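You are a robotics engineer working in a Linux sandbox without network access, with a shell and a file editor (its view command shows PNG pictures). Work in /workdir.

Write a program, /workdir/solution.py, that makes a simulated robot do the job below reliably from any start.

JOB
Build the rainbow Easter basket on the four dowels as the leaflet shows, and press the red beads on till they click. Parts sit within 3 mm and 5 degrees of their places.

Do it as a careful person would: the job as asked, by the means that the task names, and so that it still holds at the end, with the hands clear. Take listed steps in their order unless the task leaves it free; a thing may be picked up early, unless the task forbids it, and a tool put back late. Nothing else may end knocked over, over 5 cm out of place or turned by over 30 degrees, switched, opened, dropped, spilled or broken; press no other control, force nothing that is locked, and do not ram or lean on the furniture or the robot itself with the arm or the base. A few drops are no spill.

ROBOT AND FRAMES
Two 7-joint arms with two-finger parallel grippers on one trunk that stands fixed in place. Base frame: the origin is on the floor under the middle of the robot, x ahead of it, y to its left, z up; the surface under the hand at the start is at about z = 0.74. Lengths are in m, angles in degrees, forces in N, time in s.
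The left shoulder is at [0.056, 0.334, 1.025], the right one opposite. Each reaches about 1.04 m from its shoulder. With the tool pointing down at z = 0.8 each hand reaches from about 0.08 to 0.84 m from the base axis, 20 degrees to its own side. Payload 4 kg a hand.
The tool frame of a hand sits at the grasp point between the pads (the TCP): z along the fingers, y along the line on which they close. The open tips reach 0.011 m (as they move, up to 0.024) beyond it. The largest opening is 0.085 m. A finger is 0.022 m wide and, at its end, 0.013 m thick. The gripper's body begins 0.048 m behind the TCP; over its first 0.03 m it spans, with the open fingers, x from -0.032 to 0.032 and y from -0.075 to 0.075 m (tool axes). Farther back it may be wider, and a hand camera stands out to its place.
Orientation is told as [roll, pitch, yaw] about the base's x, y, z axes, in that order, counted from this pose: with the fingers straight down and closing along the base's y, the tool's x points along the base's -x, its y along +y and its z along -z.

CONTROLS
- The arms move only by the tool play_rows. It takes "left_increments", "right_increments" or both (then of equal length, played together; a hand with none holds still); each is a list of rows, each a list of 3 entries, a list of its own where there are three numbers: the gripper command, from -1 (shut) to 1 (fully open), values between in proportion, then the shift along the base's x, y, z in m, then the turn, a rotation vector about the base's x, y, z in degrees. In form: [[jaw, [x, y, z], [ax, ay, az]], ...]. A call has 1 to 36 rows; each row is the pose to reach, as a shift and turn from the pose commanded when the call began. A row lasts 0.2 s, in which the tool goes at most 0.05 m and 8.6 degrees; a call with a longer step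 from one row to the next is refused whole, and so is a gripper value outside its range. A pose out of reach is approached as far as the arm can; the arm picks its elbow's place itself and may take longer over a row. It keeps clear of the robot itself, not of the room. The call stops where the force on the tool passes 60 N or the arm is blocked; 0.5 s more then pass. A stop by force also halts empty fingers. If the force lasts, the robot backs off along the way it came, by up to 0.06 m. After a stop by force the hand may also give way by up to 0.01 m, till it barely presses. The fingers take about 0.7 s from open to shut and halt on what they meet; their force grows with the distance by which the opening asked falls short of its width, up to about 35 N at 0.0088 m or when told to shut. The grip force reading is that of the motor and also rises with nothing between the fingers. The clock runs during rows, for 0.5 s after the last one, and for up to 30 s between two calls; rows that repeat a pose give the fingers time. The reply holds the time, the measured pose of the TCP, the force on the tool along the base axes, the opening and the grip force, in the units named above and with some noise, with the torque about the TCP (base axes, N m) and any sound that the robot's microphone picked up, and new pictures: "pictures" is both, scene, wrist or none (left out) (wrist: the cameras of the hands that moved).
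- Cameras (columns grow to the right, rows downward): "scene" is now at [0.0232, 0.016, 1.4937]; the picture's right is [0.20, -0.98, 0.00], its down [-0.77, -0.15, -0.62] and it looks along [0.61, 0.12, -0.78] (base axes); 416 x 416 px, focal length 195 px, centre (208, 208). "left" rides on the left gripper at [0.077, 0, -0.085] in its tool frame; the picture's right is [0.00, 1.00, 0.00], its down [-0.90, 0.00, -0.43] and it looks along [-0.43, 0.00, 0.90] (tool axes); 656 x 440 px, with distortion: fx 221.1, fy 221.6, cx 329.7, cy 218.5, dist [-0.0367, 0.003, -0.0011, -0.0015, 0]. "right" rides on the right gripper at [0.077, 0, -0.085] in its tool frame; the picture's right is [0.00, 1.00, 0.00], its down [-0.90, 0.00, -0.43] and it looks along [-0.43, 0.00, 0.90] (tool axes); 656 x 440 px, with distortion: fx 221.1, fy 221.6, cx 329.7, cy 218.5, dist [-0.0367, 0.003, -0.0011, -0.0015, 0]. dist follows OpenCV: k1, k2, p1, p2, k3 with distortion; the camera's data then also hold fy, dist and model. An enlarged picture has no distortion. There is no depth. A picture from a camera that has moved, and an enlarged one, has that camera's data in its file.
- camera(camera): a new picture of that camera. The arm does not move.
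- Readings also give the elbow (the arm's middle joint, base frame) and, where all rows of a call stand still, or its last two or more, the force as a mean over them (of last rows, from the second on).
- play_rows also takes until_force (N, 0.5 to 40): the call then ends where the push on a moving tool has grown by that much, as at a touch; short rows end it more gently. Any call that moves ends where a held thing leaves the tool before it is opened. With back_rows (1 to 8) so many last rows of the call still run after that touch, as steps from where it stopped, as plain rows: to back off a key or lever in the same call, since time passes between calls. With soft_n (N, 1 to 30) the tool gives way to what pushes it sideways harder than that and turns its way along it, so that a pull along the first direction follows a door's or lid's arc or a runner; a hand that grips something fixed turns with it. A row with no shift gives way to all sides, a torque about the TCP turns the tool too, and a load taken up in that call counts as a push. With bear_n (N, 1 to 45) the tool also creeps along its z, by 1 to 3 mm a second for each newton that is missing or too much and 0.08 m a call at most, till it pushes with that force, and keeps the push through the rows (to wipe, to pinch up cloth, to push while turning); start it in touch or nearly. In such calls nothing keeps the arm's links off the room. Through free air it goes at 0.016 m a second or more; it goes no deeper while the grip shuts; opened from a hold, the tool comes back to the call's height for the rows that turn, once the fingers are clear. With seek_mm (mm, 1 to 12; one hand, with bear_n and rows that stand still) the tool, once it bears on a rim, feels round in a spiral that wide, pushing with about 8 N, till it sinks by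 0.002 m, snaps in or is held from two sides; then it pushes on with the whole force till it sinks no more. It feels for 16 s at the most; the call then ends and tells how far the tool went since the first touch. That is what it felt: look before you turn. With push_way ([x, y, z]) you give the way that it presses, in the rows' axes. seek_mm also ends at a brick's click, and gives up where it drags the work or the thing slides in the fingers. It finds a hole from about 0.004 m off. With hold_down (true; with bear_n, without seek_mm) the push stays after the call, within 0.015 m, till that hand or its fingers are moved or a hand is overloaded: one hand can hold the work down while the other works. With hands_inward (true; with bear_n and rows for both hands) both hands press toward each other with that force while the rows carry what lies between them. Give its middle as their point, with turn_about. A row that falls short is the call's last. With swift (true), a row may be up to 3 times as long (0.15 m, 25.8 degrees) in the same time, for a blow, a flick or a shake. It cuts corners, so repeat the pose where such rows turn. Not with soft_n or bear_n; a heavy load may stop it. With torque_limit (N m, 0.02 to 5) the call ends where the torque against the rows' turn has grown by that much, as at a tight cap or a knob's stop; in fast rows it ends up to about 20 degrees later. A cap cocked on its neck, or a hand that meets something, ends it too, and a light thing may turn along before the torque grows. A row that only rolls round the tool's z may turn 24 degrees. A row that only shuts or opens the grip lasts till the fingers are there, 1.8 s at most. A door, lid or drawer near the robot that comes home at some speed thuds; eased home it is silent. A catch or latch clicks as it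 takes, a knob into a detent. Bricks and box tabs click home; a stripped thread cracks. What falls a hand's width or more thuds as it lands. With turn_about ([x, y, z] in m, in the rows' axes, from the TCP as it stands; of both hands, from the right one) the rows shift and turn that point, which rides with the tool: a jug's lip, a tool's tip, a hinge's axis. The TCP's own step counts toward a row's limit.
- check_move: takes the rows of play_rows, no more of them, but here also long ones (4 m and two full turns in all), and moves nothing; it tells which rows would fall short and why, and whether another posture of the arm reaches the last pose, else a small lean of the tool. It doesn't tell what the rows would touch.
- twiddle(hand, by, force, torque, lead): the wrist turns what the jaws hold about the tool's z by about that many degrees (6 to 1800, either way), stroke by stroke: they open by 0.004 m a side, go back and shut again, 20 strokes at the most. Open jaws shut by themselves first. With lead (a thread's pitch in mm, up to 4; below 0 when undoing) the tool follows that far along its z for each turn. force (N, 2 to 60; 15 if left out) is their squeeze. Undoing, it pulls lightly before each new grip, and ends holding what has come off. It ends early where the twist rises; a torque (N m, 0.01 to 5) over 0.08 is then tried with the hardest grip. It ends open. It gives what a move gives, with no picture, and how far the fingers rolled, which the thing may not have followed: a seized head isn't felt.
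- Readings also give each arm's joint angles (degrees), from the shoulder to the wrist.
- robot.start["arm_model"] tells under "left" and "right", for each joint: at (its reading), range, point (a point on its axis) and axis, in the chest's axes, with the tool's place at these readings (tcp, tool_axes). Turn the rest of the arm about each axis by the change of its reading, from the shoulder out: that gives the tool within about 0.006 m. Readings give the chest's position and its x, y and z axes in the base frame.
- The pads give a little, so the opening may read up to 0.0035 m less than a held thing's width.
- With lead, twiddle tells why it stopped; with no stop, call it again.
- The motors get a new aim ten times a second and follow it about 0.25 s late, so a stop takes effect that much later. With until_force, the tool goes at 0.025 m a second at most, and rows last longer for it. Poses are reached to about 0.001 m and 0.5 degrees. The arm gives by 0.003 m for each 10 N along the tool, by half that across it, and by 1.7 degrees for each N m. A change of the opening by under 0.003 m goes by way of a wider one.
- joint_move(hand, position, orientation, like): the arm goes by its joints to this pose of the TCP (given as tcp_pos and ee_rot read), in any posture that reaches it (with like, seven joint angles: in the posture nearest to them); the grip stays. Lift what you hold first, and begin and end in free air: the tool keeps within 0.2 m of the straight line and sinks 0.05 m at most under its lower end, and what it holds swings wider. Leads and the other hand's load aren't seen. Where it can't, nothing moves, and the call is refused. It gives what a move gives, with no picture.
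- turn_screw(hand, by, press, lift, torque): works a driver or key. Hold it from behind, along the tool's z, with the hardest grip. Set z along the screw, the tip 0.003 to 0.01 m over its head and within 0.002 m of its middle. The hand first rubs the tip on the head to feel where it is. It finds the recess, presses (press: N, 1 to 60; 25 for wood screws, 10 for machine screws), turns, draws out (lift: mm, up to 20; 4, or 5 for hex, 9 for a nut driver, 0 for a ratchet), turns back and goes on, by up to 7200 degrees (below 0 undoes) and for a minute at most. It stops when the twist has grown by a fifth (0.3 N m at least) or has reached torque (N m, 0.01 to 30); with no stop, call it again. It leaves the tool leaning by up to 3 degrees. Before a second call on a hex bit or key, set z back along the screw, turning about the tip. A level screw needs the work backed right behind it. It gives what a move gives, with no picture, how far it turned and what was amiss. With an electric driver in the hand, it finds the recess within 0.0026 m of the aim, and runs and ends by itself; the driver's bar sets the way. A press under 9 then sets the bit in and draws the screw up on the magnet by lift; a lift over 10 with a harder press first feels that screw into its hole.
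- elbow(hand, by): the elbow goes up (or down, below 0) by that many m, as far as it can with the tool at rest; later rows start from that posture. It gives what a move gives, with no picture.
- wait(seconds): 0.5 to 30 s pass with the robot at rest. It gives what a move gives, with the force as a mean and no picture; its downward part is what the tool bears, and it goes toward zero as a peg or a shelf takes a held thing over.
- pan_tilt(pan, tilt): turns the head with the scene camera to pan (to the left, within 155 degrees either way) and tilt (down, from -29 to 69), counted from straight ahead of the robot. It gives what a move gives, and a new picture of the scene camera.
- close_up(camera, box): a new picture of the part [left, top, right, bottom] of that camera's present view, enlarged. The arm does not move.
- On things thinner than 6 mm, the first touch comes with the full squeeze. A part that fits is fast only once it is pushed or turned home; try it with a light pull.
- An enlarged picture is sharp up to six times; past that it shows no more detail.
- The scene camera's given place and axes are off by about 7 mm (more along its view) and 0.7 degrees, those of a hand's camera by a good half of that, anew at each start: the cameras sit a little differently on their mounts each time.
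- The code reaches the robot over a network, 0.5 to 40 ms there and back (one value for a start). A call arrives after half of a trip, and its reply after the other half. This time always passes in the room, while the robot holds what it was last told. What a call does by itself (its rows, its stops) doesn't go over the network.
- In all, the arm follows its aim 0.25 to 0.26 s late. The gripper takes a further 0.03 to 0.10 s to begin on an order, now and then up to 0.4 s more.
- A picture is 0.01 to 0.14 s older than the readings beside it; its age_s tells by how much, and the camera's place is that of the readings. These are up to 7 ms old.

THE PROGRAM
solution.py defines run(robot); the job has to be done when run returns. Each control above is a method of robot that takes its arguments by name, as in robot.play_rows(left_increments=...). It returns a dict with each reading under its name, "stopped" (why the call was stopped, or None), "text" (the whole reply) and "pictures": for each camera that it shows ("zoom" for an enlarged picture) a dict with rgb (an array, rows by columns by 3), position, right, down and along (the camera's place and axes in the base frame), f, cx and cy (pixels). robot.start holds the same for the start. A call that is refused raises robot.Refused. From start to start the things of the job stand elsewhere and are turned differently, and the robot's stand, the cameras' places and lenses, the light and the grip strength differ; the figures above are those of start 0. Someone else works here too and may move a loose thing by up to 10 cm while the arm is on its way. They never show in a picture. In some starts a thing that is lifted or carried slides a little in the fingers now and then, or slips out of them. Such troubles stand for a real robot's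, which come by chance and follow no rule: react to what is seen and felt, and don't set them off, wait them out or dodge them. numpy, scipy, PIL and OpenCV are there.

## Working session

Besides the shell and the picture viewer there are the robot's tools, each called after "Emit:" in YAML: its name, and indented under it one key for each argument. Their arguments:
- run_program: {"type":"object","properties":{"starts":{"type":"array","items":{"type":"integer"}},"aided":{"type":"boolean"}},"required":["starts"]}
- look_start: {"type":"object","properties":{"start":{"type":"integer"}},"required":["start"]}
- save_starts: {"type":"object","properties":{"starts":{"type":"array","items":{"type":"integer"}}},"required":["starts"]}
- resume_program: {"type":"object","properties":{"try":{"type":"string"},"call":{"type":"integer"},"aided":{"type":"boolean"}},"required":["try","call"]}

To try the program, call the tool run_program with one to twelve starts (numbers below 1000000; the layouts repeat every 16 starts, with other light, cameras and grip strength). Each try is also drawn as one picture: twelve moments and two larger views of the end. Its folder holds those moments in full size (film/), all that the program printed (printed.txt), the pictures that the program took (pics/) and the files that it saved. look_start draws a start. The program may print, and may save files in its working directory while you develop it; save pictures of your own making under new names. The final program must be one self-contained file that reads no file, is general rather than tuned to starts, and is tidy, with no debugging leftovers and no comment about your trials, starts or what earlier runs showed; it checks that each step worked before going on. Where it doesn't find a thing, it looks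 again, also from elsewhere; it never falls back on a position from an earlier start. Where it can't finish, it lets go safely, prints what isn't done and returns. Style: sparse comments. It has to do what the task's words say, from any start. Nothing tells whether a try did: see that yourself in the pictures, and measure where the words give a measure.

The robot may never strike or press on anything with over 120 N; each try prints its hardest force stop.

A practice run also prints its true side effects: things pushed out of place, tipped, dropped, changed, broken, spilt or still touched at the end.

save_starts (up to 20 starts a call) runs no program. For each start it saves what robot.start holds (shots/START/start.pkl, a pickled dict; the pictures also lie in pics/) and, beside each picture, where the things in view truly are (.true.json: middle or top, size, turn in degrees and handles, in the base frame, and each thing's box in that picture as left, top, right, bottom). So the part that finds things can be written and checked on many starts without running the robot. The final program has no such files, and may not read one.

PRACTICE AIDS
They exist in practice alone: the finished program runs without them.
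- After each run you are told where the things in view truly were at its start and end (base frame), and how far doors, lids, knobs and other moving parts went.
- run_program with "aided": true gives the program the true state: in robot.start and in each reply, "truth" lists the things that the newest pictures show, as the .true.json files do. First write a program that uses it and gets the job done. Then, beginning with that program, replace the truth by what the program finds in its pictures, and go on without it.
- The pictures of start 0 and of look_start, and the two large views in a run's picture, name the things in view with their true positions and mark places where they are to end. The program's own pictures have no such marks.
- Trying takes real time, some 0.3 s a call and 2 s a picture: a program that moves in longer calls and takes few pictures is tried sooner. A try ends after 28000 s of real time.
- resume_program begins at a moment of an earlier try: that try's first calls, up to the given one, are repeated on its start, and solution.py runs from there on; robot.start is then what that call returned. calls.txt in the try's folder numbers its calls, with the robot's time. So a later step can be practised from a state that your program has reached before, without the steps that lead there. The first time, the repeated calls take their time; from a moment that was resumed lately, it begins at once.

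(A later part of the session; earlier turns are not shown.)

```bash
cd /workdir; ls; ls src dev runs | head -100; wc -l src/*; cat src/a_geom.py src/b_shapes.py
```

```text
dev
lay.py
lay.txt
m_scene.png
mos.py
o0.png
o1.png
ortho.py
pics
runs
shots
solution.py
src
start0
v.png
v1.png
dev:
a.txt
b.txt
build.sh
cal0.py
col.py
collect.py
cols.pkl
df.py
lib.py
lib0.py
log.py
mounts.pkl
n.sh
odd.py
prof
show.py
t1.py
t10.py
t11.py
t12.py
t2.py
t3.py
t4.py
t5.py
t5.txt
t6.py
t7.py
t8.py
t9.py
x.pkl

runs:
002_start0
003_start0
004_start0
005_start0
006_start0
009_start17
009_start18
009_start20
009_start22
009_start24
009_start26
009_start27
009_start28
009_start29
010_start3
010_start9
011_start1
011_start10
011_start11
011_start12
011_start14
011_start15
011_start2
011_start3
012_start1
012_start11
012_start12
012_start14
012_start2

src:
a_geom.py
b_shapes.py
c_vision.py
d_arm.py
e_plan.py
f_job.py
   92 src/a_geom.py
  183 src/b_shapes.py
  255 src/c_vision.py
  186 src/d_arm.py
  165 src/e_plan.py
  360 src/f_job.py
 1241 total
"""Builds the rainbow Easter basket: six crosswise pairs of slats, the hoop and four beads."""
import itertools
from contextlib import suppress
from functools import cache, cached_property

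import cv2
import numpy as np
from scipy.optimize import least_squares
from scipy.spatial import cKDTree
from scipy.spatial.transform import Rotation

UP = np.array([0.0, 0.0, 1.0])
DOWNWARD = np.diag([-1.0, 1.0, -1.0])


class Trouble(Exception):
    """A step that could not be done."""


# ---------------------------------------------------------------- poses

def turn(degrees):
    return cv2.Rodrigues(np.radians(np.asarray(degrees, float)))[0]


def turn_of(matrix):
    return Rotation.from_matrix(matrix).as_rotvec(degrees=True)


def pose(position=(0, 0, 0), axes=None):
    T = np.eye(4)
    T[:3, 3] = position
    if axes is not None:
        T[:3, :3] = axes
    return T


def level(position, yaw):
    return pose(position, turn(yaw * UP))


def tilted(roll, pitch):
    return pose(axes=turn([0, pitch, 0]) @ turn([roll, 0, 0]))


def inverse(T):
    return pose(-T[:3, :3].T @ T[:3, 3], T[:3, :3].T)


def place(T, points):
    return np.asarray(points) @ T[:3, :3].T + T[:3, 3]


def shifted(T, by):
    return pose(T[:3, 3] + by, T[:3, :3])


def backed(T, by):
    return shifted(T, -by * T[:3, 2])


def turned_about(T, point, degrees):
    R = turn(degrees)
    return pose(point + R @ (T[:3, 3] - point), R @ T[:3, :3])


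def yaw_of(T):
    return np.degrees(np.arctan2(T[1, 0], T[0, 0]))


def roll_and_pitch(T):
    return np.degrees([np.arctan2(T[2, 1], T[2, 2]), -np.arcsin(np.clip(T[2, 0], -1, 1))])


def wrap(angle, period=360.0):
    return (angle + period / 2) % period - period / 2


def unit(v):
    return v / (np.linalg.norm(v, axis=-1, keepdims=True) + 1e-12)


def tool_axes(yaw, lean=(0, 0, 0)):
    return turn(lean) @ turn(yaw * UP) @ DOWNWARD


def tool_yaw(T):
    return np.degrees(np.arctan2(-T[1, 0] - T[0, 1], T[1, 1] - T[0, 0]))


def tool_lean(T):
    return unit(np.cross(T[:3, 2], UP)) * np.degrees(np.arccos(np.clip(-T[2, 2], -1, 1)))


# ---------------------------------------------------------------- shapes

TABLE, BOARD = 0.740, 0.748
PITCH, THICK, WIDE, DOWEL = 0.055, 0.009, 0.018, 0.072
OPEN = 0.085
RAINBOW = ("purple", "blue", "green", "yellow", "orange", "pink")
CORNERS = np.array(list(itertools.product((-1.0, 1.0), repeat=3)))


def box(*ranges):
    """Middle and half sizes of the box with these ranges."""
    return np.array([[(a + b) / 2 for a, b in ranges], [abs(a - b) / 2 for a, b in ranges]])


def corners(b):
    return b[0] + CORNERS * b[1]


def distance(T, boxes, points):
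    """How far the points are from the nearest of these boxes; below zero inside one."""
    x, y, z = np.ascontiguousarray(np.moveaxis(place(inverse(T), points), -1, 0))
    return np.min([np.maximum(np.maximum(abs(x - m[0]) - h[0], abs(y - m[1]) - h[1]), abs(z - m[2]) - h[2])
                   for m, h in boxes], axis=0)


def circle(radius, count):
    angle = np.arange(count) * 2 * np.pi / count
    return radius * np.c_[np.cos(angle), np.sin(angle), 0 * angle]


def rounded_bar(half, radius):
    quarter = np.abs(circle(radius, 20)[:6])
    return (CORNERS[:, None] * (np.subtract(half, [radius, radius, 0]) + quarter)).reshape(-1, 3)


def tip_depth(opening):
    """How far the fingertips reach beyond the TCP."""
    return np.sqrt(0.055 ** 2 - (opening / 2 - 0.006) ** 2) - 0.0305


def finger_boxes(opening):
    """The two fingertips, then the two knuckles."""
    tip, pad = tip_depth(opening), opening / 2
    return [box((-wide, wide), (side * pad, side * (pad + thick)), (tip - low, tip - high))
            for wide, thick, low, high in ((0.011, 0.0135, 0, 0.035), (0.014, 0.033, 0.035, 0.06))
            for side in (1, -1)]


def hand_boxes(opening):
    return finger_boxes(opening) + [box((-0.022, 0.022), (-0.066, 0.066), (-0.036, -0.048)),
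                                    box((-0.034, 0.034), (-0.077, 0.077), (-0.048, -0.09)),
                                    box((-0.065, 0.1), (-0.03, 0.03), (-0.068, -0.16)),
                                    box((-0.05, 0.09), (-0.052, 0.052), (-0.12, -0.35))]


class Part:
    """A thing on the table: convex pieces and holes as cameras see them, and boxes to keep clear of."""
    holes = np.zeros((0, 3))
    lowest_edge, grain, extent, footprint = -1.0, 0.004, 0.11, slice(0, 1)
    grip_yaws, grip_rolls, grip_pitches, grip_offsets = (0, 180), (0,), (0, 6, 12), (0,)

    def __init__(self, colour, T):
        self.colour, self.T = colour, T
        self.failed = []

    def __str__(self):
        return f"{self.colour} {type(self).__name__.lower()}"

    @property
    def position(self):
        return self.T[:3, 3]

    @property
    def outlines(self):
        return [(self.colour, piece) for piece in self.pieces]

    def hulls(self):
        return [place(self.T, corners(b)) for b in self.boxes]

    def points(self):
        return np.vstack(self.hulls())

    def resting(self, T):
        """T, laid exactly flat if it is nearly so on the board or the table."""
        roll, pitch = np.abs(roll_and_pitch(T))
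        for floor in (BOARD, TABLE):
            if abs(T[2, 3] - floor - self.rest) < 0.003 and roll < self.roll_noise and pitch < 2:
                return level((*T[:2, 3], floor + self.rest), yaw_of(T))
        return T

    @classmethod
    @cache
    def skin(cls):
        patches = []
        for middle, half in cls.boxes:
            axes = [np.linspace(-1, 1, int(2 * h / cls.grain) + 2) for h in half]
            cube = np.stack(np.meshgrid(*axes), -1).reshape(-1, 3)
            patches.append(middle + half * cube[np.abs(cube).max(1) == 1])
        return np.vstack(patches)

    @classmethod
    def pattern(cls, points):
        """Where its colour is and is not, as seen from above."""
        gap = distance(np.eye(4), [b * [1, 1, 0] + [[0, 0, 0], UP] for b in cls.boxes[cls.footprint]], points)
        return [(1, gap < -0.002), (-1, (gap > 0.003) & (gap < 0.011))]


class Slat(Part):
    yaws, spins, rest = range(0, 180, 4), (0, 180), THICK / 2
    pieces = [rounded_bar((0.07, WIDE / 2, rest), 0.004)]
    holes = np.array([[PITCH, 0, 0], [-PITCH, 0, 0]])
    boxes = [box((-0.07, 0.07), (-WIDE / 2, WIDE / 2), (-rest, rest))]
    spread, play, roll_noise = np.array([8, 8, 6, 25, 6, 6]), np.array([6, 0.4, 3, 2, 6, 0.5]), 8
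    grip_rolls, grip_pitches, grip_offsets = (0, 5, 10, 14), (0, 6, 12, 20, 30), (0, 0.006, 0.012, 0.025, 0.04, 0.052)
    bites = (-0.0045, 0.0, 0.0035)

    @property
    def handle(self):
        return (level(self.position, yaw_of(self.T)) @ tilted(0, roll_and_pitch(self.T)[1]))[:3, :3]

    def section(self, axes, offset):
        return place(self.T, CORNERS[:4] * [0, WIDE / 2, self.rest] + [offset, 0, 0])


class Hoop(Part):
    yaws, spins, rest, footprint = range(0, 180, 4), (0, 180), 0.003, slice(0, 2)
    band, crown = 0.014, 0.083
    feet = np.array([[0, PITCH, 0], [0, -PITCH, 0]])
    arch = np.vstack([feet[0], circle(PITCH, 16)[:9, [2, 0, 1]] + (crown - PITCH) * UP, feet[1]])
    pieces = list(rounded_bar((0.07, WIDE / 2, rest), 0.004) + feet[:, None])
    holes = (Slat.holes + feet[:, None]).reshape(-1, 3)
    boxes = [np.array([foot, [0.07, WIDE / 2, 0.003]]) for foot in feet]
    boxes += [np.array([(a + b) / 2, np.abs(a - b) / 2 + [0.007, 0.003, 0.003]]) for a, b in zip(arch, arch[1:])]
    spread, play, roll_noise = np.array([8, 8, 6, 5, 5, 6]), np.array([3, 6, 3, 4, 2, 2]), 2
    grip_rolls, grip_pitches = (0, 4), (0, 6, 12, 20)
    bites = (0.0, 0.002, 0.008)

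    @property
    def handle(self):
        return self.T[:3, :3] @ turn(90 * UP)

    def section(self, axes, offset):
        return place(self.T, CORNERS[::2, [0, 2, 1]] * [self.band / 2, 0, 0.003] + self.crown * UP)


class Bead(Part):
    yaws, spins, rest, radius, extent = [0], range(0, 360, 15), 0.0075, 0.0105, 0.025
    pieces = [np.vstack([0.0105 * (np.cos(a) * circle(1, 40) + np.sin(a) * UP)
                         for a in np.linspace(-np.arcsin(rest / radius), np.pi / 2, 16)])]
    boxes = [box((-0.0095, 0.0095), (-0.0095, 0.0095), (-rest, radius))]
    spread, play, roll_noise = np.array([8, 8, 8, 0.1, 0.1, 0.1]), np.array([4, 4, 2, 0.1, 0.1, 0.1]), 2
    grip_yaws = spins
    bites = (0.002, 0.002, 0.0065)

    @property
    def handle(self):
        return np.eye(3)

    def section(self, axes, offset):
        return self.position + np.outer((1, -1), self.radius * axes[:, 1])


class Base(Part):
    yaws, rest, lowest_edge = range(-44, 45, 4), 0.019, -0.003
    felt = box((-0.044, 0.044), (-0.044, 0.044), (0.001, 0.001))
    plate = box((-0.075, 0.075), (-0.075, 0.075), (-0.016, 0))
    dowels = np.array([[1, 1, 0], [1, -1, 0], [-1, 1, 0], [-1, -1, 0]]) * PITCH
    outlines = [("green", corners(felt)), ("white", corners(plate) * (0.995 + 0.005 * (CORNERS[:, 2:] > 0)))]
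    boxes = [felt, plate] + [box((x - 0.003, x + 0.003), (y - 0.003, y + 0.003), (0, DOWEL)) for x, y, _ in dowels]
    spread = np.array([8, 8, 0.4, 0.15, 0.15, 5])


class Leaflet(Part):
    yaws, grain, extent, lean = range(-30, 31, 2), 0.012, 0.26, 23
    boxes = [box((0, 0), (-0.21, 0.21), (0, 0.3))]

    @classmethod
    def pattern(cls, points):
        x, y = points[..., 0], np.abs(points[..., 1])
        foot = (x > 0) & (x < 0.012)
        return [(1, foot & (y < 0.2)), (-0.5, (x < 0) & (x > -0.012) & (y < 0.2)), (-0.5, foot & (y > 0.22) & (y < 0.25))]
```

```bash
cd /workdir; cat src/c_vision.py src/d_arm.py
```

```text
# ---------------------------------------------------------------- pictures

SHADES = {"wood": (170, 135, 97), "white": (200, 196, 192), "red": (190, 52, 48), "purple": (140, 95, 175),
          "blue": (78, 130, 186), "green": (88, 150, 74), "yellow": (215, 182, 56), "orange": (225, 134, 62),
          "pink": (215, 136, 166)}


def chroma(rgb):
    """Hue and saturation as a complex number."""
    r, g, b = np.moveaxis(np.asarray(rgb, np.float32), -1, 0)
    return (r - (g + b) / 2 + 0.866j * (g - b)) / (np.maximum(np.maximum(r, g), b) + 8)


def unlikeness(rgb, shade):
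    """How far the pixels' chroma is from a shade's, allowing for glare that has cut off their red."""
    gap = np.abs(chroma(rgb) - chroma(shade))
    glaring = rgb[..., 0] > 250
    for glare in (0, 45):
        rest = rgb[glaring] - glare
        rest[:, 0] = np.clip(rest[:, 1] * shade[0] / (shade[1] + 1e-6), rest[:, 0], 340 - glare)
        gap[glaring] = np.minimum(gap[glaring], np.abs(chroma(rest) - chroma(shade)))
    return gap


def likeness(rgb, colour, shades=SHADES):
    """From 0 to 1: how much nearer these pixels are to a colour than to any other."""
    near = unlikeness(rgb, shades[colour])
    rival = np.min([unlikeness(rgb, shade) for name, shade in shades.items() if name != colour], axis=0)
    lit = np.clip((rgb.max(-1) - (45 if colour == "white" else 15)) / 25, 0, 1)
    return np.clip(0.5 + 1.5 * (rival - near) / (rival + near + 1e-6), 0, 1) * lit


def balanced(rgb):
    """The picture under light in which the wood has its usual shade."""
    rgb = np.asarray(rgb, np.float32)
    c = chroma(rgb)
    wood = (np.abs(np.angle(c, deg=True) - 31) < 14) & (np.abs(np.abs(c) - 0.37) < 0.17)
    wood &= np.abs(rgb[..., 0] - 150) < 100
    if wood.mean() < 0.05:
        return rgb
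    gain = SHADES["wood"] / np.median(rgb[wood], axis=0)
    return rgb * (gain / gain[0]).astype(np.float32)


class View:
    """A picture of a hand's camera."""

    def __init__(self, picture, arm):
        self.picture, self.arm, self.tool, self.width = picture, arm, arm.T.copy(), arm.width
        axes = np.array([picture["right"], picture["down"], picture["along"]]).T
        self.nominal = pose(picture["position"], Rotation.from_matrix(axes).as_matrix())
        self.size = np.array(picture["rgb"].shape[1::-1])

    @cached_property
    def rgb(self):
        return balanced(self.picture["rgb"])

    @property
    def eye(self):
        return place(self.nominal, self.arm.mount[:3, 3])

    def project(self, points):
        p = self.picture
        local = place(inverse(self.nominal @ self.arm.mount), points)
        depth = np.maximum(local[..., 2], 0.005)
        x, y = local[..., 0] / depth, local[..., 1] / depth
        if "dist" in p:
            k1, k2, p1, p2, k3 = p["dist"]
            r = np.minimum(x * x + y * y, 4)
            k = 1 + r * (k1 + r * (k2 + r * k3)) + 2 * (p1 * y + p2 * x) * (r < 4)
            x, y = x * k + p2 * r, y * k + p1 * r
        return np.stack([p["f"] * x + p["cx"] - 0.5, p.get("fy", p["f"]) * y + p["cy"] - 0.5], -1)

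    def scale(self, points):
        """Pixels per metre at these points."""
        return self.picture["f"] / np.maximum(place(inverse(self.nominal), points)[..., 2], 0.02)

    def free(self, hulls=()):
        """A mask of the pixels that neither the gripper nor these convex things cover."""
        mask = np.ones(self.size[::-1], np.uint8)
        palm = box((-0.032, 0.032), (-0.04, 0.04), (-0.085, -0.07))
        links = [box((-0.018, 0.018), (s * self.width / 2, s * 0.066), (-0.075, -0.045)) for s in (1, -1)]
        for hull in [place(self.tool, corners(b)) for b in finger_boxes(self.width) + links + [palm]] + list(hulls):
            uv = np.clip(self.project(hull), -5000, 5000)
            cv2.fillConvexPoly(mask, cv2.convexHull(np.round(uv).astype(np.int32)), 0)
        return cv2.erode(mask, np.ones((5, 5), np.uint8), borderValue=0)


def sample(image, uv):
    uv = np.atleast_3d(np.asarray(uv, np.float32).T).T if np.ndim(uv) == 2 else uv.astype(np.float32)
    return cv2.remap(image, np.ascontiguousarray(uv), None, cv2.INTER_LINEAR)


# ---------------------------------------------------------------- finding parts

class Plan:
    """The table as seen from above, put together from views."""
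    CELL = 0.002

    def __init__(self, views, middle, half, z=BOARD + 0.004, hidden=()):
        self.grid = self.cells(middle, half, z)
        self.rgb = np.zeros(self.grid.shape, np.float32)
        best = np.zeros(self.grid.shape[:2])
        for view in views:
            uv, ray = view.project(self.grid), view.eye - self.grid
            worth = sample(view.free(hidden), uv) * ray[..., 2] ** 2 / np.linalg.norm(ray, axis=-1) ** 3
            self.rgb[worth > best] = sample(view.rgb, uv)[worth > best]
            best = np.maximum(best, worth)

    @classmethod
    def cells(cls, middle, half, z):
        x, y = (m + cls.CELL * np.arange(-int(h / cls.CELL), int(h / cls.CELL) + 1) for m, h in zip(middle, half))
        return np.stack(np.broadcast_arrays(x[None, :], y[:, None], z), -1)

    @classmethod
    @cache
    def stencil(cls, kind, yaw):
        zones = kind.pattern(cls.cells((0, 0), (kind.extent,) * 2, 0) @ turn(yaw * UP))
        return sum(weight * zone / zone.sum() for weight, zone in zones).astype(np.float32)

    def find(self, kind, colour, least=0.5):
        """Likely parts of this kind and colour, best first, each with the share of wood round it."""
        member = likeness(self.rgb, colour).astype(np.float32)
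        score, best = np.full(member.shape, -1, np.float32), np.zeros(member.shape)
        for yaw in kind.yaws:
            match = cv2.filter2D(member, -1, self.stencil(kind, yaw), borderType=cv2.BORDER_CONSTANT)
            best[match > score] = yaw
            score = np.maximum(score, match)
        found = []
        while len(found) < 8 and score.max() > least:
            cell = np.unravel_index(score.argmax(), score.shape)
            part = kind(colour, level(self.grid[cell], best[cell]))
            near = tuple(slice(max(i - 60, 0), i + 60) for i in cell)
            gap = distance(part.T, kind.boxes[kind.footprint], self.grid[near])
            part.setting = likeness(self.rgb[near][(gap > 0.006) & (gap < 0.03)], "wood").mean()
            score[near][gap < (0.06 if kind is Hoop else 0.009)] = -1
            found.append(part)
        return found


# ---------------------------------------------------------------- measuring parts

def silhouette(view, T, piece):
    """Points along the outline of a convex piece, and the outline's direction at each."""
    ring = cv2.convexHull(view.project(place(T, piece)).astype(np.float32), returnPoints=False)[:, 0]
    loop = piece[np.r_[ring, ring[0]]]
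    steps = np.diff(loop, axis=0)
    run = np.r_[0, np.cumsum(np.linalg.norm(steps, axis=1) + 1e-9)]
    # Short sides count for more than their length: they alone fix a slat lengthwise.
    worth = np.r_[0, np.cumsum(np.minimum(np.diff(run), 0.02 + 0.25 * np.diff(run)))]
    at = np.interp((np.arange(60) + 0.5) / 60 * worth[-1], worth, run)
    index = np.searchsorted(run, at) - 1
    return loop[index] + (at - run[index])[:, None] * unit(steps[index]), unit(steps[index])


def edge_marks(view, free, T, points, along, reach, inside):
    """Looks across an expected outline for the real one; inside rates colours as on its inner side."""
    world = place(T, points)
    uv = view.project(world)
    tangent = unit(view.project(place(T, points + 1e-4 * along)) - uv)
    normal = np.c_[tangent[:, 1], -tangent[:, 0]]
    scale = view.scale(world)
    span = np.maximum(reach * scale, 1.5)
    steps = np.arange(-np.ceil(span.max()) - 5, np.ceil(span.max()) + 5.1, 0.5)
    track = uv[:, None] + steps[:, None] * normal[:, None]
    profile = sample(view.rgb, track)
    rating = inside(profile)
    drop = (rating[:, :-8] - rating[:, 8:]) * (sample(free, track)[:, 4:-4] > 0)
    favour = np.exp(-0.5 * (steps[4:-4] / span[:, None]) ** 2) * (np.abs(steps[4:-4]) <= span[:, None] + 1)
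    rows = np.arange(len(uv))
    peak = np.argmax(drop * favour, axis=1)
    found = drop[rows, peak] * (favour[rows, peak] > 0) > 0.35
    # The edge lies where the colour is halfway between its two sides.
    window = profile[rows[:, None], np.clip(peak[:, None] + np.arange(-1, 10), 0, len(steps) - 1)]
    change = window[:, -1] - window[:, 0]
    share = np.einsum("ijk,ik->ij", window - window[:, :1], change) / ((change ** 2).sum(1, keepdims=True) + 1e-6)
    offset = steps[peak + 4] + 0.5 * (5.5 - np.clip(share, 0, 1).sum(1))
    shown = sample(free, uv)[0] > 0
    keep = shown & found
    return dict(view=view, points=points[keep], uv=(uv + offset[:, None] * normal)[keep], normal=normal[keep],
                scale=scale[keep], shown=shown.sum())


def shade_at(view, free, uv, colour):
    """The shade that a colour has at these pixels."""
    shades = sample(view.rgb, uv)[0]
    shades = shades[(unlikeness(shades, SHADES[colour]) < 0.2) & (sample(free, uv)[0] > 0) & (shades.max(-1) > 40)]
    return np.median(shades, axis=0) if len(shades) > 8 else SHADES[colour]


def marks_of(part, T, view, free, reach):
    marks = []
    for colour, piece in part.outlines:
        points, along = silhouette(view, T, piece)
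        keep = points[:, 2] > part.lowest_edge
        points, along, middle = points[keep], along[keep], piece.mean(0)
        if not keep.any():
            continue
        inner, outer = (view.project(place(T, middle + share * (points - middle))) for share in (0.5, 1.8))
        shades = {**SHADES, colour: shade_at(view, free, inner, colour), "wood": shade_at(view, free, outer, "wood")}
        marks.append(edge_marks(view, free, T, points, along, reach, lambda rgb: likeness(rgb, colour, shades)))
    for hole in part.holes:
        ray = unit(place(inverse(T), view.eye) - hole)
        if abs(ray[2]) < 0.35:
            continue
        middle, rim = hole + np.sign(ray[2]) * part.rest * UP, circle(1, 16)
        face = np.median(sample(view.rgb, view.project(place(T, middle + 0.0065 * rim)))[0], axis=0)

        def differs(rgb):
            return np.clip(np.linalg.norm(rgb - face, axis=-1) / (np.linalg.norm(face) + 1) / 0.3, 0, 1)
        along = -np.sign(ray[2]) * np.cross(UP, rim)
        marks.append(edge_marks(view, free, T, middle + 0.0036 * rim, along, min(reach, 0.0025), differs))
    return marks


def misses(mark, T):
    """How far, in metres, the edges found lie from the outline."""
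    return ((mark["view"].project(place(T, mark["points"])) - mark["uv"]) * mark["normal"]).sum(1) / mark["scale"]


def fit(part, T, views, spread, reach=0.008, hidden=(), arm=None):
    """The pose near T at which the part's outline meets the edges in the views, and the share of it that does.

    spread is how far T may be off: along the part's axes in mm, about them in degrees.
    Given an arm, the seat of its camera is fitted too."""
    def moved(x):
        if arm:
            arm.mount = pose(x[6:9] * 0.004, turn(x[9:] * 0.6))
        return T @ pose(x[:3] * spread[:3] / 1000, turn(x[3:6] * spread[3:]))

    def residuals(x):
        guess = moved(x)
        off = np.concatenate([np.zeros(0)] + [misses(mark, guess) for mark in marks]) / (0.25 * reach)
        return np.r_[np.sign(off) * np.sqrt(np.log1p(off ** 2)), x * 0.0005 / (0.25 * reach)]

    x = np.zeros(12 if arm else 6)
    frees = [view.free(hidden) for view in views]
    for reach in np.geomspace(reach, 0.0012, 5):
        marks = [mark for view, free in zip(views, frees) for mark in marks_of(part, moved(x), view, free, reach)]
        x = least_squares(residuals, x, max_nfev=8).x
    best = moved(x)
    hits = sum(np.exp(-0.5 * (misses(mark, best) * np.minimum(mark["scale"], 1600)) ** 2).sum() for mark in marks)
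    return best, hits / max(sum(mark["shown"] for mark in marks), 20 * len(views))


def best_fit(part, guesses, views, spread, enough=0.82, **options):
    fits = []
    for T in guesses:
        fits.append(fit(part, T, views, spread, **options))
        if fits[-1][1] > enough:
            break
    T, quality = max(fits, key=lambda f: f[1])
    return T @ tilted(180 if isinstance(part, Slat) and T[2, 2] < 0 else 0, 0), quality


# ---------------------------------------------------------------- arms

class Arm:
    WRIST = 0.31
    NEAREST, FARTHEST, ACROSS = 0.262, 0.722, 80

    def __init__(self, robot, side):
        self.robot, self.side = robot, side
        self.sign = 1 if side == "left" else -1
        self.shoulder = np.array([0.056, 0.334 * self.sign, 1.025])
        self.mount = np.eye(4)
        self.held = self.hold = None
        self.parked = False
        self.read(robot.start)
        self.aim, self.opening = self.T.copy(), OPEN
        self.first = View(robot.start["pictures"][side], self)

    def read(self, reply):
        def value(name):
            return np.array(reply[f"{self.side}_{name}"], float)
        axes = Rotation.from_euler("xyz", value("ee_rot"), degrees=True).as_matrix() @ DOWNWARD
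        self.T = pose(value("tcp_pos"), axes)
        self.force, self.width = value("wrist_force"), float(value("gripper_width"))
        self.joints, self.text = value("joint angles"), reply["text"]
        if self.held:
            self.held.T = self.T @ self.hold

    @property
    def position(self):
        return self.T[:3, 3]

    def points(self, T):
        """The corners of the hand and of what it holds, with the tool at T."""
        points = [corners(b) for b in hand_boxes(self.opening)]
        if self.held:
            points += [place(self.hold, corners(b)) for b in self.held.boxes]
        return place(T, np.vstack(points))

    def polar(self, position):
        d = position[:2] - self.shoulder[:2]
        return np.hypot(*d), np.degrees(np.arctan2(d[1], d[0]))

    def easy_yaw(self, position):
        """The tool yaw that leaves the last joint in the middle of its range."""
        return self.polar(position)[1] + 180 * self.sign

    def twist(self, T):
        return wrap(tool_yaw(T) - self.easy_yaw(self.wrist(T)))

    def wrist(self, T):
        return T[:3, 3] - self.WRIST * T[:3, 2]

    def stretch(self, T):
        return np.linalg.norm(self.wrist(T) - self.shoulder)

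    def strain(self, T):
        """0 for an easy pose, rising toward the arm's limits, and infinite beyond them."""
        stretch, across, twist = self.stretch(T), -self.sign * self.polar(self.wrist(T))[1], abs(self.twist(T))
        if not self.NEAREST <= stretch <= self.FARTHEST or across > self.ACROSS or twist > 130:
            return np.inf
        return (twist / 130) ** 2 + max(stretch - 0.66, 0.3 - stretch, 0) * 15 + max(across - 50, 0) / 8

    def effort(self, position):
        """The strain of working at a position with the tool upright."""
        return self.strain(pose(position + 0.02 * UP, tool_axes(self.easy_yaw(position))))

    def leaned(self, T, about=None):
        """T, leaned about a point by as little as brings the wrist within reach."""
        about = T[:3, 3] if about is None else about
        axis = unit(np.cross(UP, self.wrist(T) - self.shoulder))
        way = 1 if self.stretch(T) < self.NEAREST + 0.1 else -1
        for angle in range(40):
            leaned = turned_about(T, about, way * angle * axis)
            if self.NEAREST + 0.01 <= self.stretch(leaned) <= self.FARTHEST - 0.005:
                break
        return leaned

    def rows(self, poses):
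        jaw = float(np.clip(2 * self.opening / OPEN - 1, -1, 1))
        return [[jaw, (T[:3, 3] - self.aim[:3, 3]).tolist(), turn_of(T[:3, :3] @ self.aim[:3, :3].T).tolist()]
                for T in poses]

    def play(self, poses, **options):
        """Moves through the poses; False if the arm was stopped on the way."""
        while poses:
            count = 1
            while count < min(len(poses), 36):
                if np.linalg.norm(turn_of(poses[count][:3, :3] @ self.aim[:3, :3].T)) > 165:
                    break
                count += 1
            batch, poses = poses[:count], poses[count:]
            reply = self.robot.play_rows(**{f"{self.side}_increments": self.rows(batch)}, **options)
            self.read(reply)
            strayed = np.linalg.norm(self.position - batch[-1][:3, 3]) > 0.006
            self.aim = self.T.copy() if reply["stopped"] or strayed else batch[-1].copy()
            if self.held and self.width < 0.005:
                lost, self.held = self.held, None
                raise Trouble(f"the {lost} slipped out of the fingers")
            if reply["stopped"]:
                return False
        return True

    def line(self, goal, step=0.04, start=None):
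        start = self.aim if start is None else start
        shift = goal[:3, 3] - start[:3, 3]
        swing = turn_of(goal[:3, :3] @ start[:3, :3].T)
        count = int(np.ceil(max(np.linalg.norm(shift) / step, np.linalg.norm(swing) / 8, 1)))
        return [pose(start[:3, 3] + u * shift, turn(u * swing) @ start[:3, :3])
                for u in np.arange(1, count + 1) / count]

    def arc(self, start, goal, dodge, step):
        """A way round the shoulder that turns the wrist through the middle of its range."""
        now = -self.sign * self.joints[6]
        ends = []
        for T, twist in ((start, now + wrap(self.twist(start) - now)), (goal, self.twist(goal))):
            radius, bearing = self.polar(self.wrist(T))
            ends.append(np.r_[radius, bearing, T[2, 3], bearing + 180 * self.sign + twist, tool_lean(T)])
        count = int(max(abs(ends[1][3] - ends[0][3]) / 8, np.linalg.norm(goal[:3, 3] - start[:3, 3]) / step)) + 1
        way = [start]
        for radius, bearing, z, yaw, *lean in np.linspace(ends[0], ends[1], count + 1)[1:-1]:
            axes = tool_axes(yaw, lean)
            x, y, _ = self.shoulder + turn(bearing * UP) @ [radius, 0, 0] + self.WRIST * axes[:, 2]
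            way += self.line(dodge(pose((x, y, z), axes)), 0.048, way[-1])
        return way[1:] + self.line(goal, 0.048, way[-1])

    def way_to(self, goal, height, dodge, step):
        """Up to the height, across, and down to the goal."""
        def raised(T):
            return self.leaned(shifted(T, (height - T[2, 3]) * UP)) if T[2, 3] < height - 0.003 else T
        start, over = raised(self.aim), raised(goal)
        return ([] if start is self.aim else self.line(start, step), self.arc(start, over, dodge, step),
                [] if over is goal else self.line(goal, step, over))

    def untangle(self):
        """Brings the elbow back over the line from the shoulder to the wrist if it has strayed far."""
        easy = [-self.sign * self.polar(self.wrist(self.T))[1], 25, 0, 85, 0, 75, -self.sign * self.twist(self.T)]
        if np.abs(self.joints - easy)[[0, 2, 4, 6]].max() > 75:
            angles = Rotation.from_matrix(self.T[:3, :3] @ DOWNWARD).as_euler("xyz", degrees=True)
            with suppress(self.robot.Refused):
                self.read(self.robot.joint_move(hand=self.side, position=self.position.tolist(),
                                                orientation=angles.tolist(), like=[float(a) for a in easy]))
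                self.aim = self.T.copy()

    def nudge(self, goal, gain=1.0, step=0.04, **options):
        """A short straight move that corrects what the readings show to be off."""
        error = goal[:3, 3] - self.position
        swing = turn_of(goal[:3, :3] @ self.T[:3, :3].T)
        target = pose(self.aim[:3, 3] + error * [gain, gain, 1], turn(gain * swing) @ self.aim[:3, :3])
        return self.play(self.line(target, step), **options)

    def settle(self, goal, points, within):
        """Corrects the pose till these points of the tool frame stand over their places."""
        for gain in (1, 0.8, 0.8, 0.6, 0.6, 0.6):
            error = place(self.T, points) - place(goal, points)
            if np.linalg.norm(error[:, :2], axis=1).max() < within and np.abs(error[:, 2]).max() < 0.002:
                return
            self.nudge(goal, gain)

    def back(self, by):
        self.play(self.line(shifted(self.aim, by)))

    def grip(self, opening):
        self.opening = opening
        self.play([self.aim])

    def pinch(self):
        """Shuts the fingers while they bear lightly on what is under them."""
        still = self.rows([self.aim])[0]
        rows = [still] * 6 + [[-1.0, *still[1:]]] * 5
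        self.read(self.robot.play_rows(**{f"{self.side}_increments": rows}, bear_n=3))
        self.aim, self.opening = self.T.copy(), 0

    def rest(self):
        self.read(self.robot.wait(seconds=0.5))

    def look(self, points=None, margin=14):
        """A picture, enlarged round the points if any are given."""
        if points is None:
            return View(self.robot.camera(camera=self.side)["pictures"][self.side], self)
        uv = self.first.project(place(self.first.tool @ inverse(self.T), points))
        low = np.clip(uv.min(0) - margin, 0, self.first.size - 60)
        high = np.clip(uv.max(0) + margin, low + 60, self.first.size)
        reply = self.robot.close_up(camera=self.side, box=[*map(int, low), *map(int, high)])
        return View(reply["pictures"]["zoom"], self)
```

```bash
cd /workdir; cat src/e_plan.py
```

```text
# ---------------------------------------------------------------- planning

def clearance(T, opening, cloud):
    """How far a hand at T is from these points, and all of it but the fingertips from the board."""
    boxes = np.array(hand_boxes(opening))
    lowest = T[2, 3] + (boxes[2:, 0] @ T[2, :3] - boxes[2:, 1] @ np.abs(T[2, :3])).min()
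    return min(lowest - BOARD, distance(T, boxes, cloud).min(initial=1.0))


def tightness(gap):
    return np.inf if gap < 0.002 else 250 * max(0.01 - gap, 0)


def both_ways(values):
    return sorted({*values, *(-value for value in values)})


class Grasp:
    """A way to hold a part. Its bite is how far the fingertips reach past the points of touch."""

    def __init__(self, part, yaw, roll, pitch, offset, room):
        axes = part.handle @ turn(yaw * UP) @ tilted(roll, pitch)[:3, :3] @ DOWNWARD
        section = part.section(axes, offset)
        _, across, deep = ((section - section.mean(0)) @ axes).T
        self.span = np.ptp(across)
        self.opening = self.span + room
        outermost = np.exp(np.outer((1, -1), across) / 0.0007)
        touch = (outermost @ deep / outermost.sum(1)).max()
        T = pose(section.mean(0) - tip_depth(self.span) * axes[:, 2], axes)
        fingers = [place(backed(T, tip_depth(self.opening) - tip_depth(self.span)), corners(b))
                   for b in finger_boxes(self.opening)[:2]]
        floors = [BOARD if section[side * across > 0, 2].max() > BOARD + 0.004 else TABLE for side in (1, -1)]
        sink = min((finger[:, 2].min() - floor - 0.001) / -axes[2, 2] for finger, floor in zip(fingers, floors))
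        sink = min(sink, touch + part.bites[2])
        self.T, self.bite = backed(T, -sink), sink - touch
        self.hold = inverse(self.T) @ part.T
        self.sunk_fingers = np.vstack(fingers) if max(floors) == TABLE else None
        self.askew = np.degrees(np.arcsin(min(abs(self.hold[1, 2]), 1)))
        self.square = self.askew < 7 and abs(offset) < 0.015


class Scene:
    """Where everything is, and how a hand can get at it."""

    def __init__(self, arms):
        self.arms = arms
        self.base = self.leaflet = self.area = None
        self.loose, self.built = [], []

    def things(self, but=None):
        return [thing for thing in (self.base, self.leaflet, *self.loose, *self.built) if thing not in (None, but)]

    def cloud(self, near, but=None, above=0.0, within=0.14):
        points = np.vstack([place(thing.T, thing.skin()) for thing in self.things(but)])
        reach = within + 2 * np.maximum(points[:, 2] - BOARD - 0.01, 0)
        return points[(np.linalg.norm(points[:, :2] - near[:2], axis=1) < reach) & (points[:, 2] > above)]

    def screens(self, but=None):
        """What stands high enough to hide a loose part."""
        return [hull for thing in self.things(but) if thing.points()[:, 2].max() > BOARD + 0.02 for hull in thing.hulls()]

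    def move_base(self, T):
        for part in self.built:
            part.T = T @ inverse(self.base.T) @ part.T
        self.base.T = T

    def inside(self, points):
        """How far the points lie within the area over which the parts were spread, which is about the board."""
        return (self.area[1] - np.abs(points[..., :2] - self.area[0])).min(-1)

    def rise(self, part, seat):
        """How far above its seat a part just meets the tips of the dowels."""
        return DOWEL - seat[2, 3] + part.rest

    def seating(self, arm, part, hold, seat):
        """The cost of the best way for this arm to seat a part so held, and the part's pose there on the base."""
        there = self.base.T @ seat
        cloud = self.cloud(there[:3, 3], part, there[2, 3] - part.rest + 0.003, 0.08)
        options = []
        for spin in part.spins:
            T = there @ level((0, 0, 0), spin) @ inverse(hold)
            strain = max(arm.strain(T), arm.strain(shifted(T, (self.rise(part, seat) + 0.01) * UP)))
            options.append((strain, spin, T))
        best = np.inf, None
        for cost, spin, T in sorted(options, key=lambda option: option[0]):
            if cost < best[0]:
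                cost += tightness(clearance(T, WIDE + 0.012, cloud))
            if cost < best[0]:
                best = cost, seat @ level((0, 0, 0), spin)
        return best

    def grasp(self, part, seat):
        """The best way to take a part: straight to its seat if that can be done, or else to a better place."""
        cloud = self.cloud(part.position, part, part.points()[:, 2].min() + 0.001)
        styles = itertools.product(part.grip_yaws, *map(both_ways, (part.grip_rolls, part.grip_pitches, part.grip_offsets)),
                                   (0.014, 0.009, 0.005))
        styles = [(0.02 * abs(roll) + 0.04 * abs(pitch) + 25 * abs(offset) + 12000 * (0.014 - room) ** 2,
                   yaw, roll, pitch, offset, room) for yaw, roll, pitch, offset, room in styles]
        least, best, seatings = np.inf, None, {}
        for prior, *style in sorted(styles):
            if prior >= least:
                break
            grasp = Grasp(part, *style)
            if grasp.bite < part.bites[0]:
                continue
            prior += 300 * (part.bites[2] - grasp.bite) + 0.03 * min(grasp.askew, 90 - grasp.askew)
            if grasp.sunk_fingers is not None:
                prior += 150 * max(self.inside(grasp.sunk_fingers).max() - self.inside(part.position) + 0.005, 0)
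            for arm in self.arms:
                cost = prior + arm.strain(grasp.T) + self.misgiving(arm, part, grasp.T)
                if cost < least:
                    cost += tightness(min(clearance(backed(grasp.T, by), grasp.opening, cloud) for by in (0, 0.03)))
                if cost >= least:
                    continue
                key = arm, *np.round(grasp.hold[:3, 2:], 3).flat
                if key not in seatings:
                    fit_to_seat = grasp.square and grasp.bite >= part.bites[1]
                    seatings[key] = self.seating(arm, part, grasp.hold, seat)[0] if fit_to_seat else np.inf
                cost += min(seatings[key], 5)
                if cost < least:
                    least, best = cost, (arm, grasp, seatings[key] < 5)
        if best is None:
            raise Trouble(f"no hand can get at the {part}")
        return best

    def misgiving(self, arm, part, T):
        """A cost for being like a grasp that has failed."""
        return sum(3 * np.exp(-(np.linalg.norm(turn_of(T[:3, :3] @ failed[:3, :3].T)) / 25) ** 2
                              - (np.linalg.norm(T[:3, 3] - failed[:3, 3]) / 0.03) ** 2)
                   for by, failed in part.failed if by is arm)

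    def free_spot(self, arm, seat):
        """A tool pose that lays the held part on a free piece of the board, from where it can be seated."""
        part = arm.held
        back = -arm.hold[2, :3]
        slant = np.clip(np.degrees(np.arctan2(back[1], back[2])), -50, 50) if isinstance(part, Slat) else 0
        grip = tilted(slant, 0) @ inverse(arm.hold)
        grip = shifted(grip, -arm.points(grip)[:, 2].min() * UP)
        cloud = self.cloud(self.base.position, part, within=1.0)
        taken = cKDTree(cloud[:, :2])
        spots = Plan.cells(*self.area, BOARD)[::8, ::8].reshape(-1, 3)
        there = (self.base.T @ seat)[:3, 3]
        onward = np.min([[other.effort(spot) + other.effort(there) for spot in spots] for other in self.arms], axis=0)
        onward += np.linalg.norm(spots - there, axis=1) + 4 * np.linalg.norm(spots - part.position, axis=1)
        options = []
        for yaw in range(0, 360, 15):
            outline = spots[:, None] + place(level((0, 0, 0), yaw), part.skin()[::max(len(part.skin()) // 25, 1)])
            gap = taken.query(outline[..., :2], distance_upper_bound=0.04)[0].min(1)
            costs = onward + 150 * np.maximum(0.035 - gap, 0) + 80 * np.maximum(0.07 - self.inside(outline).min(1), 0)
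            options += [(cost, yaw, *spot) for cost, spot in zip(costs[gap > 0.008], spots[gap > 0.008])]
        least, best = np.inf, None
        for cost, yaw, *spot in sorted(options):
            if cost >= least:
                break
            T = level(spot, yaw) @ grip
            cost += arm.strain(T)
            if cost < least:
                cost += tightness(clearance(T, WIDE + 0.012, cloud) - 0.004)
            if cost < least:
                least, best = cost, T
        if best is None:
            raise Trouble(f"no room to lay the {part} down")
        return best
```

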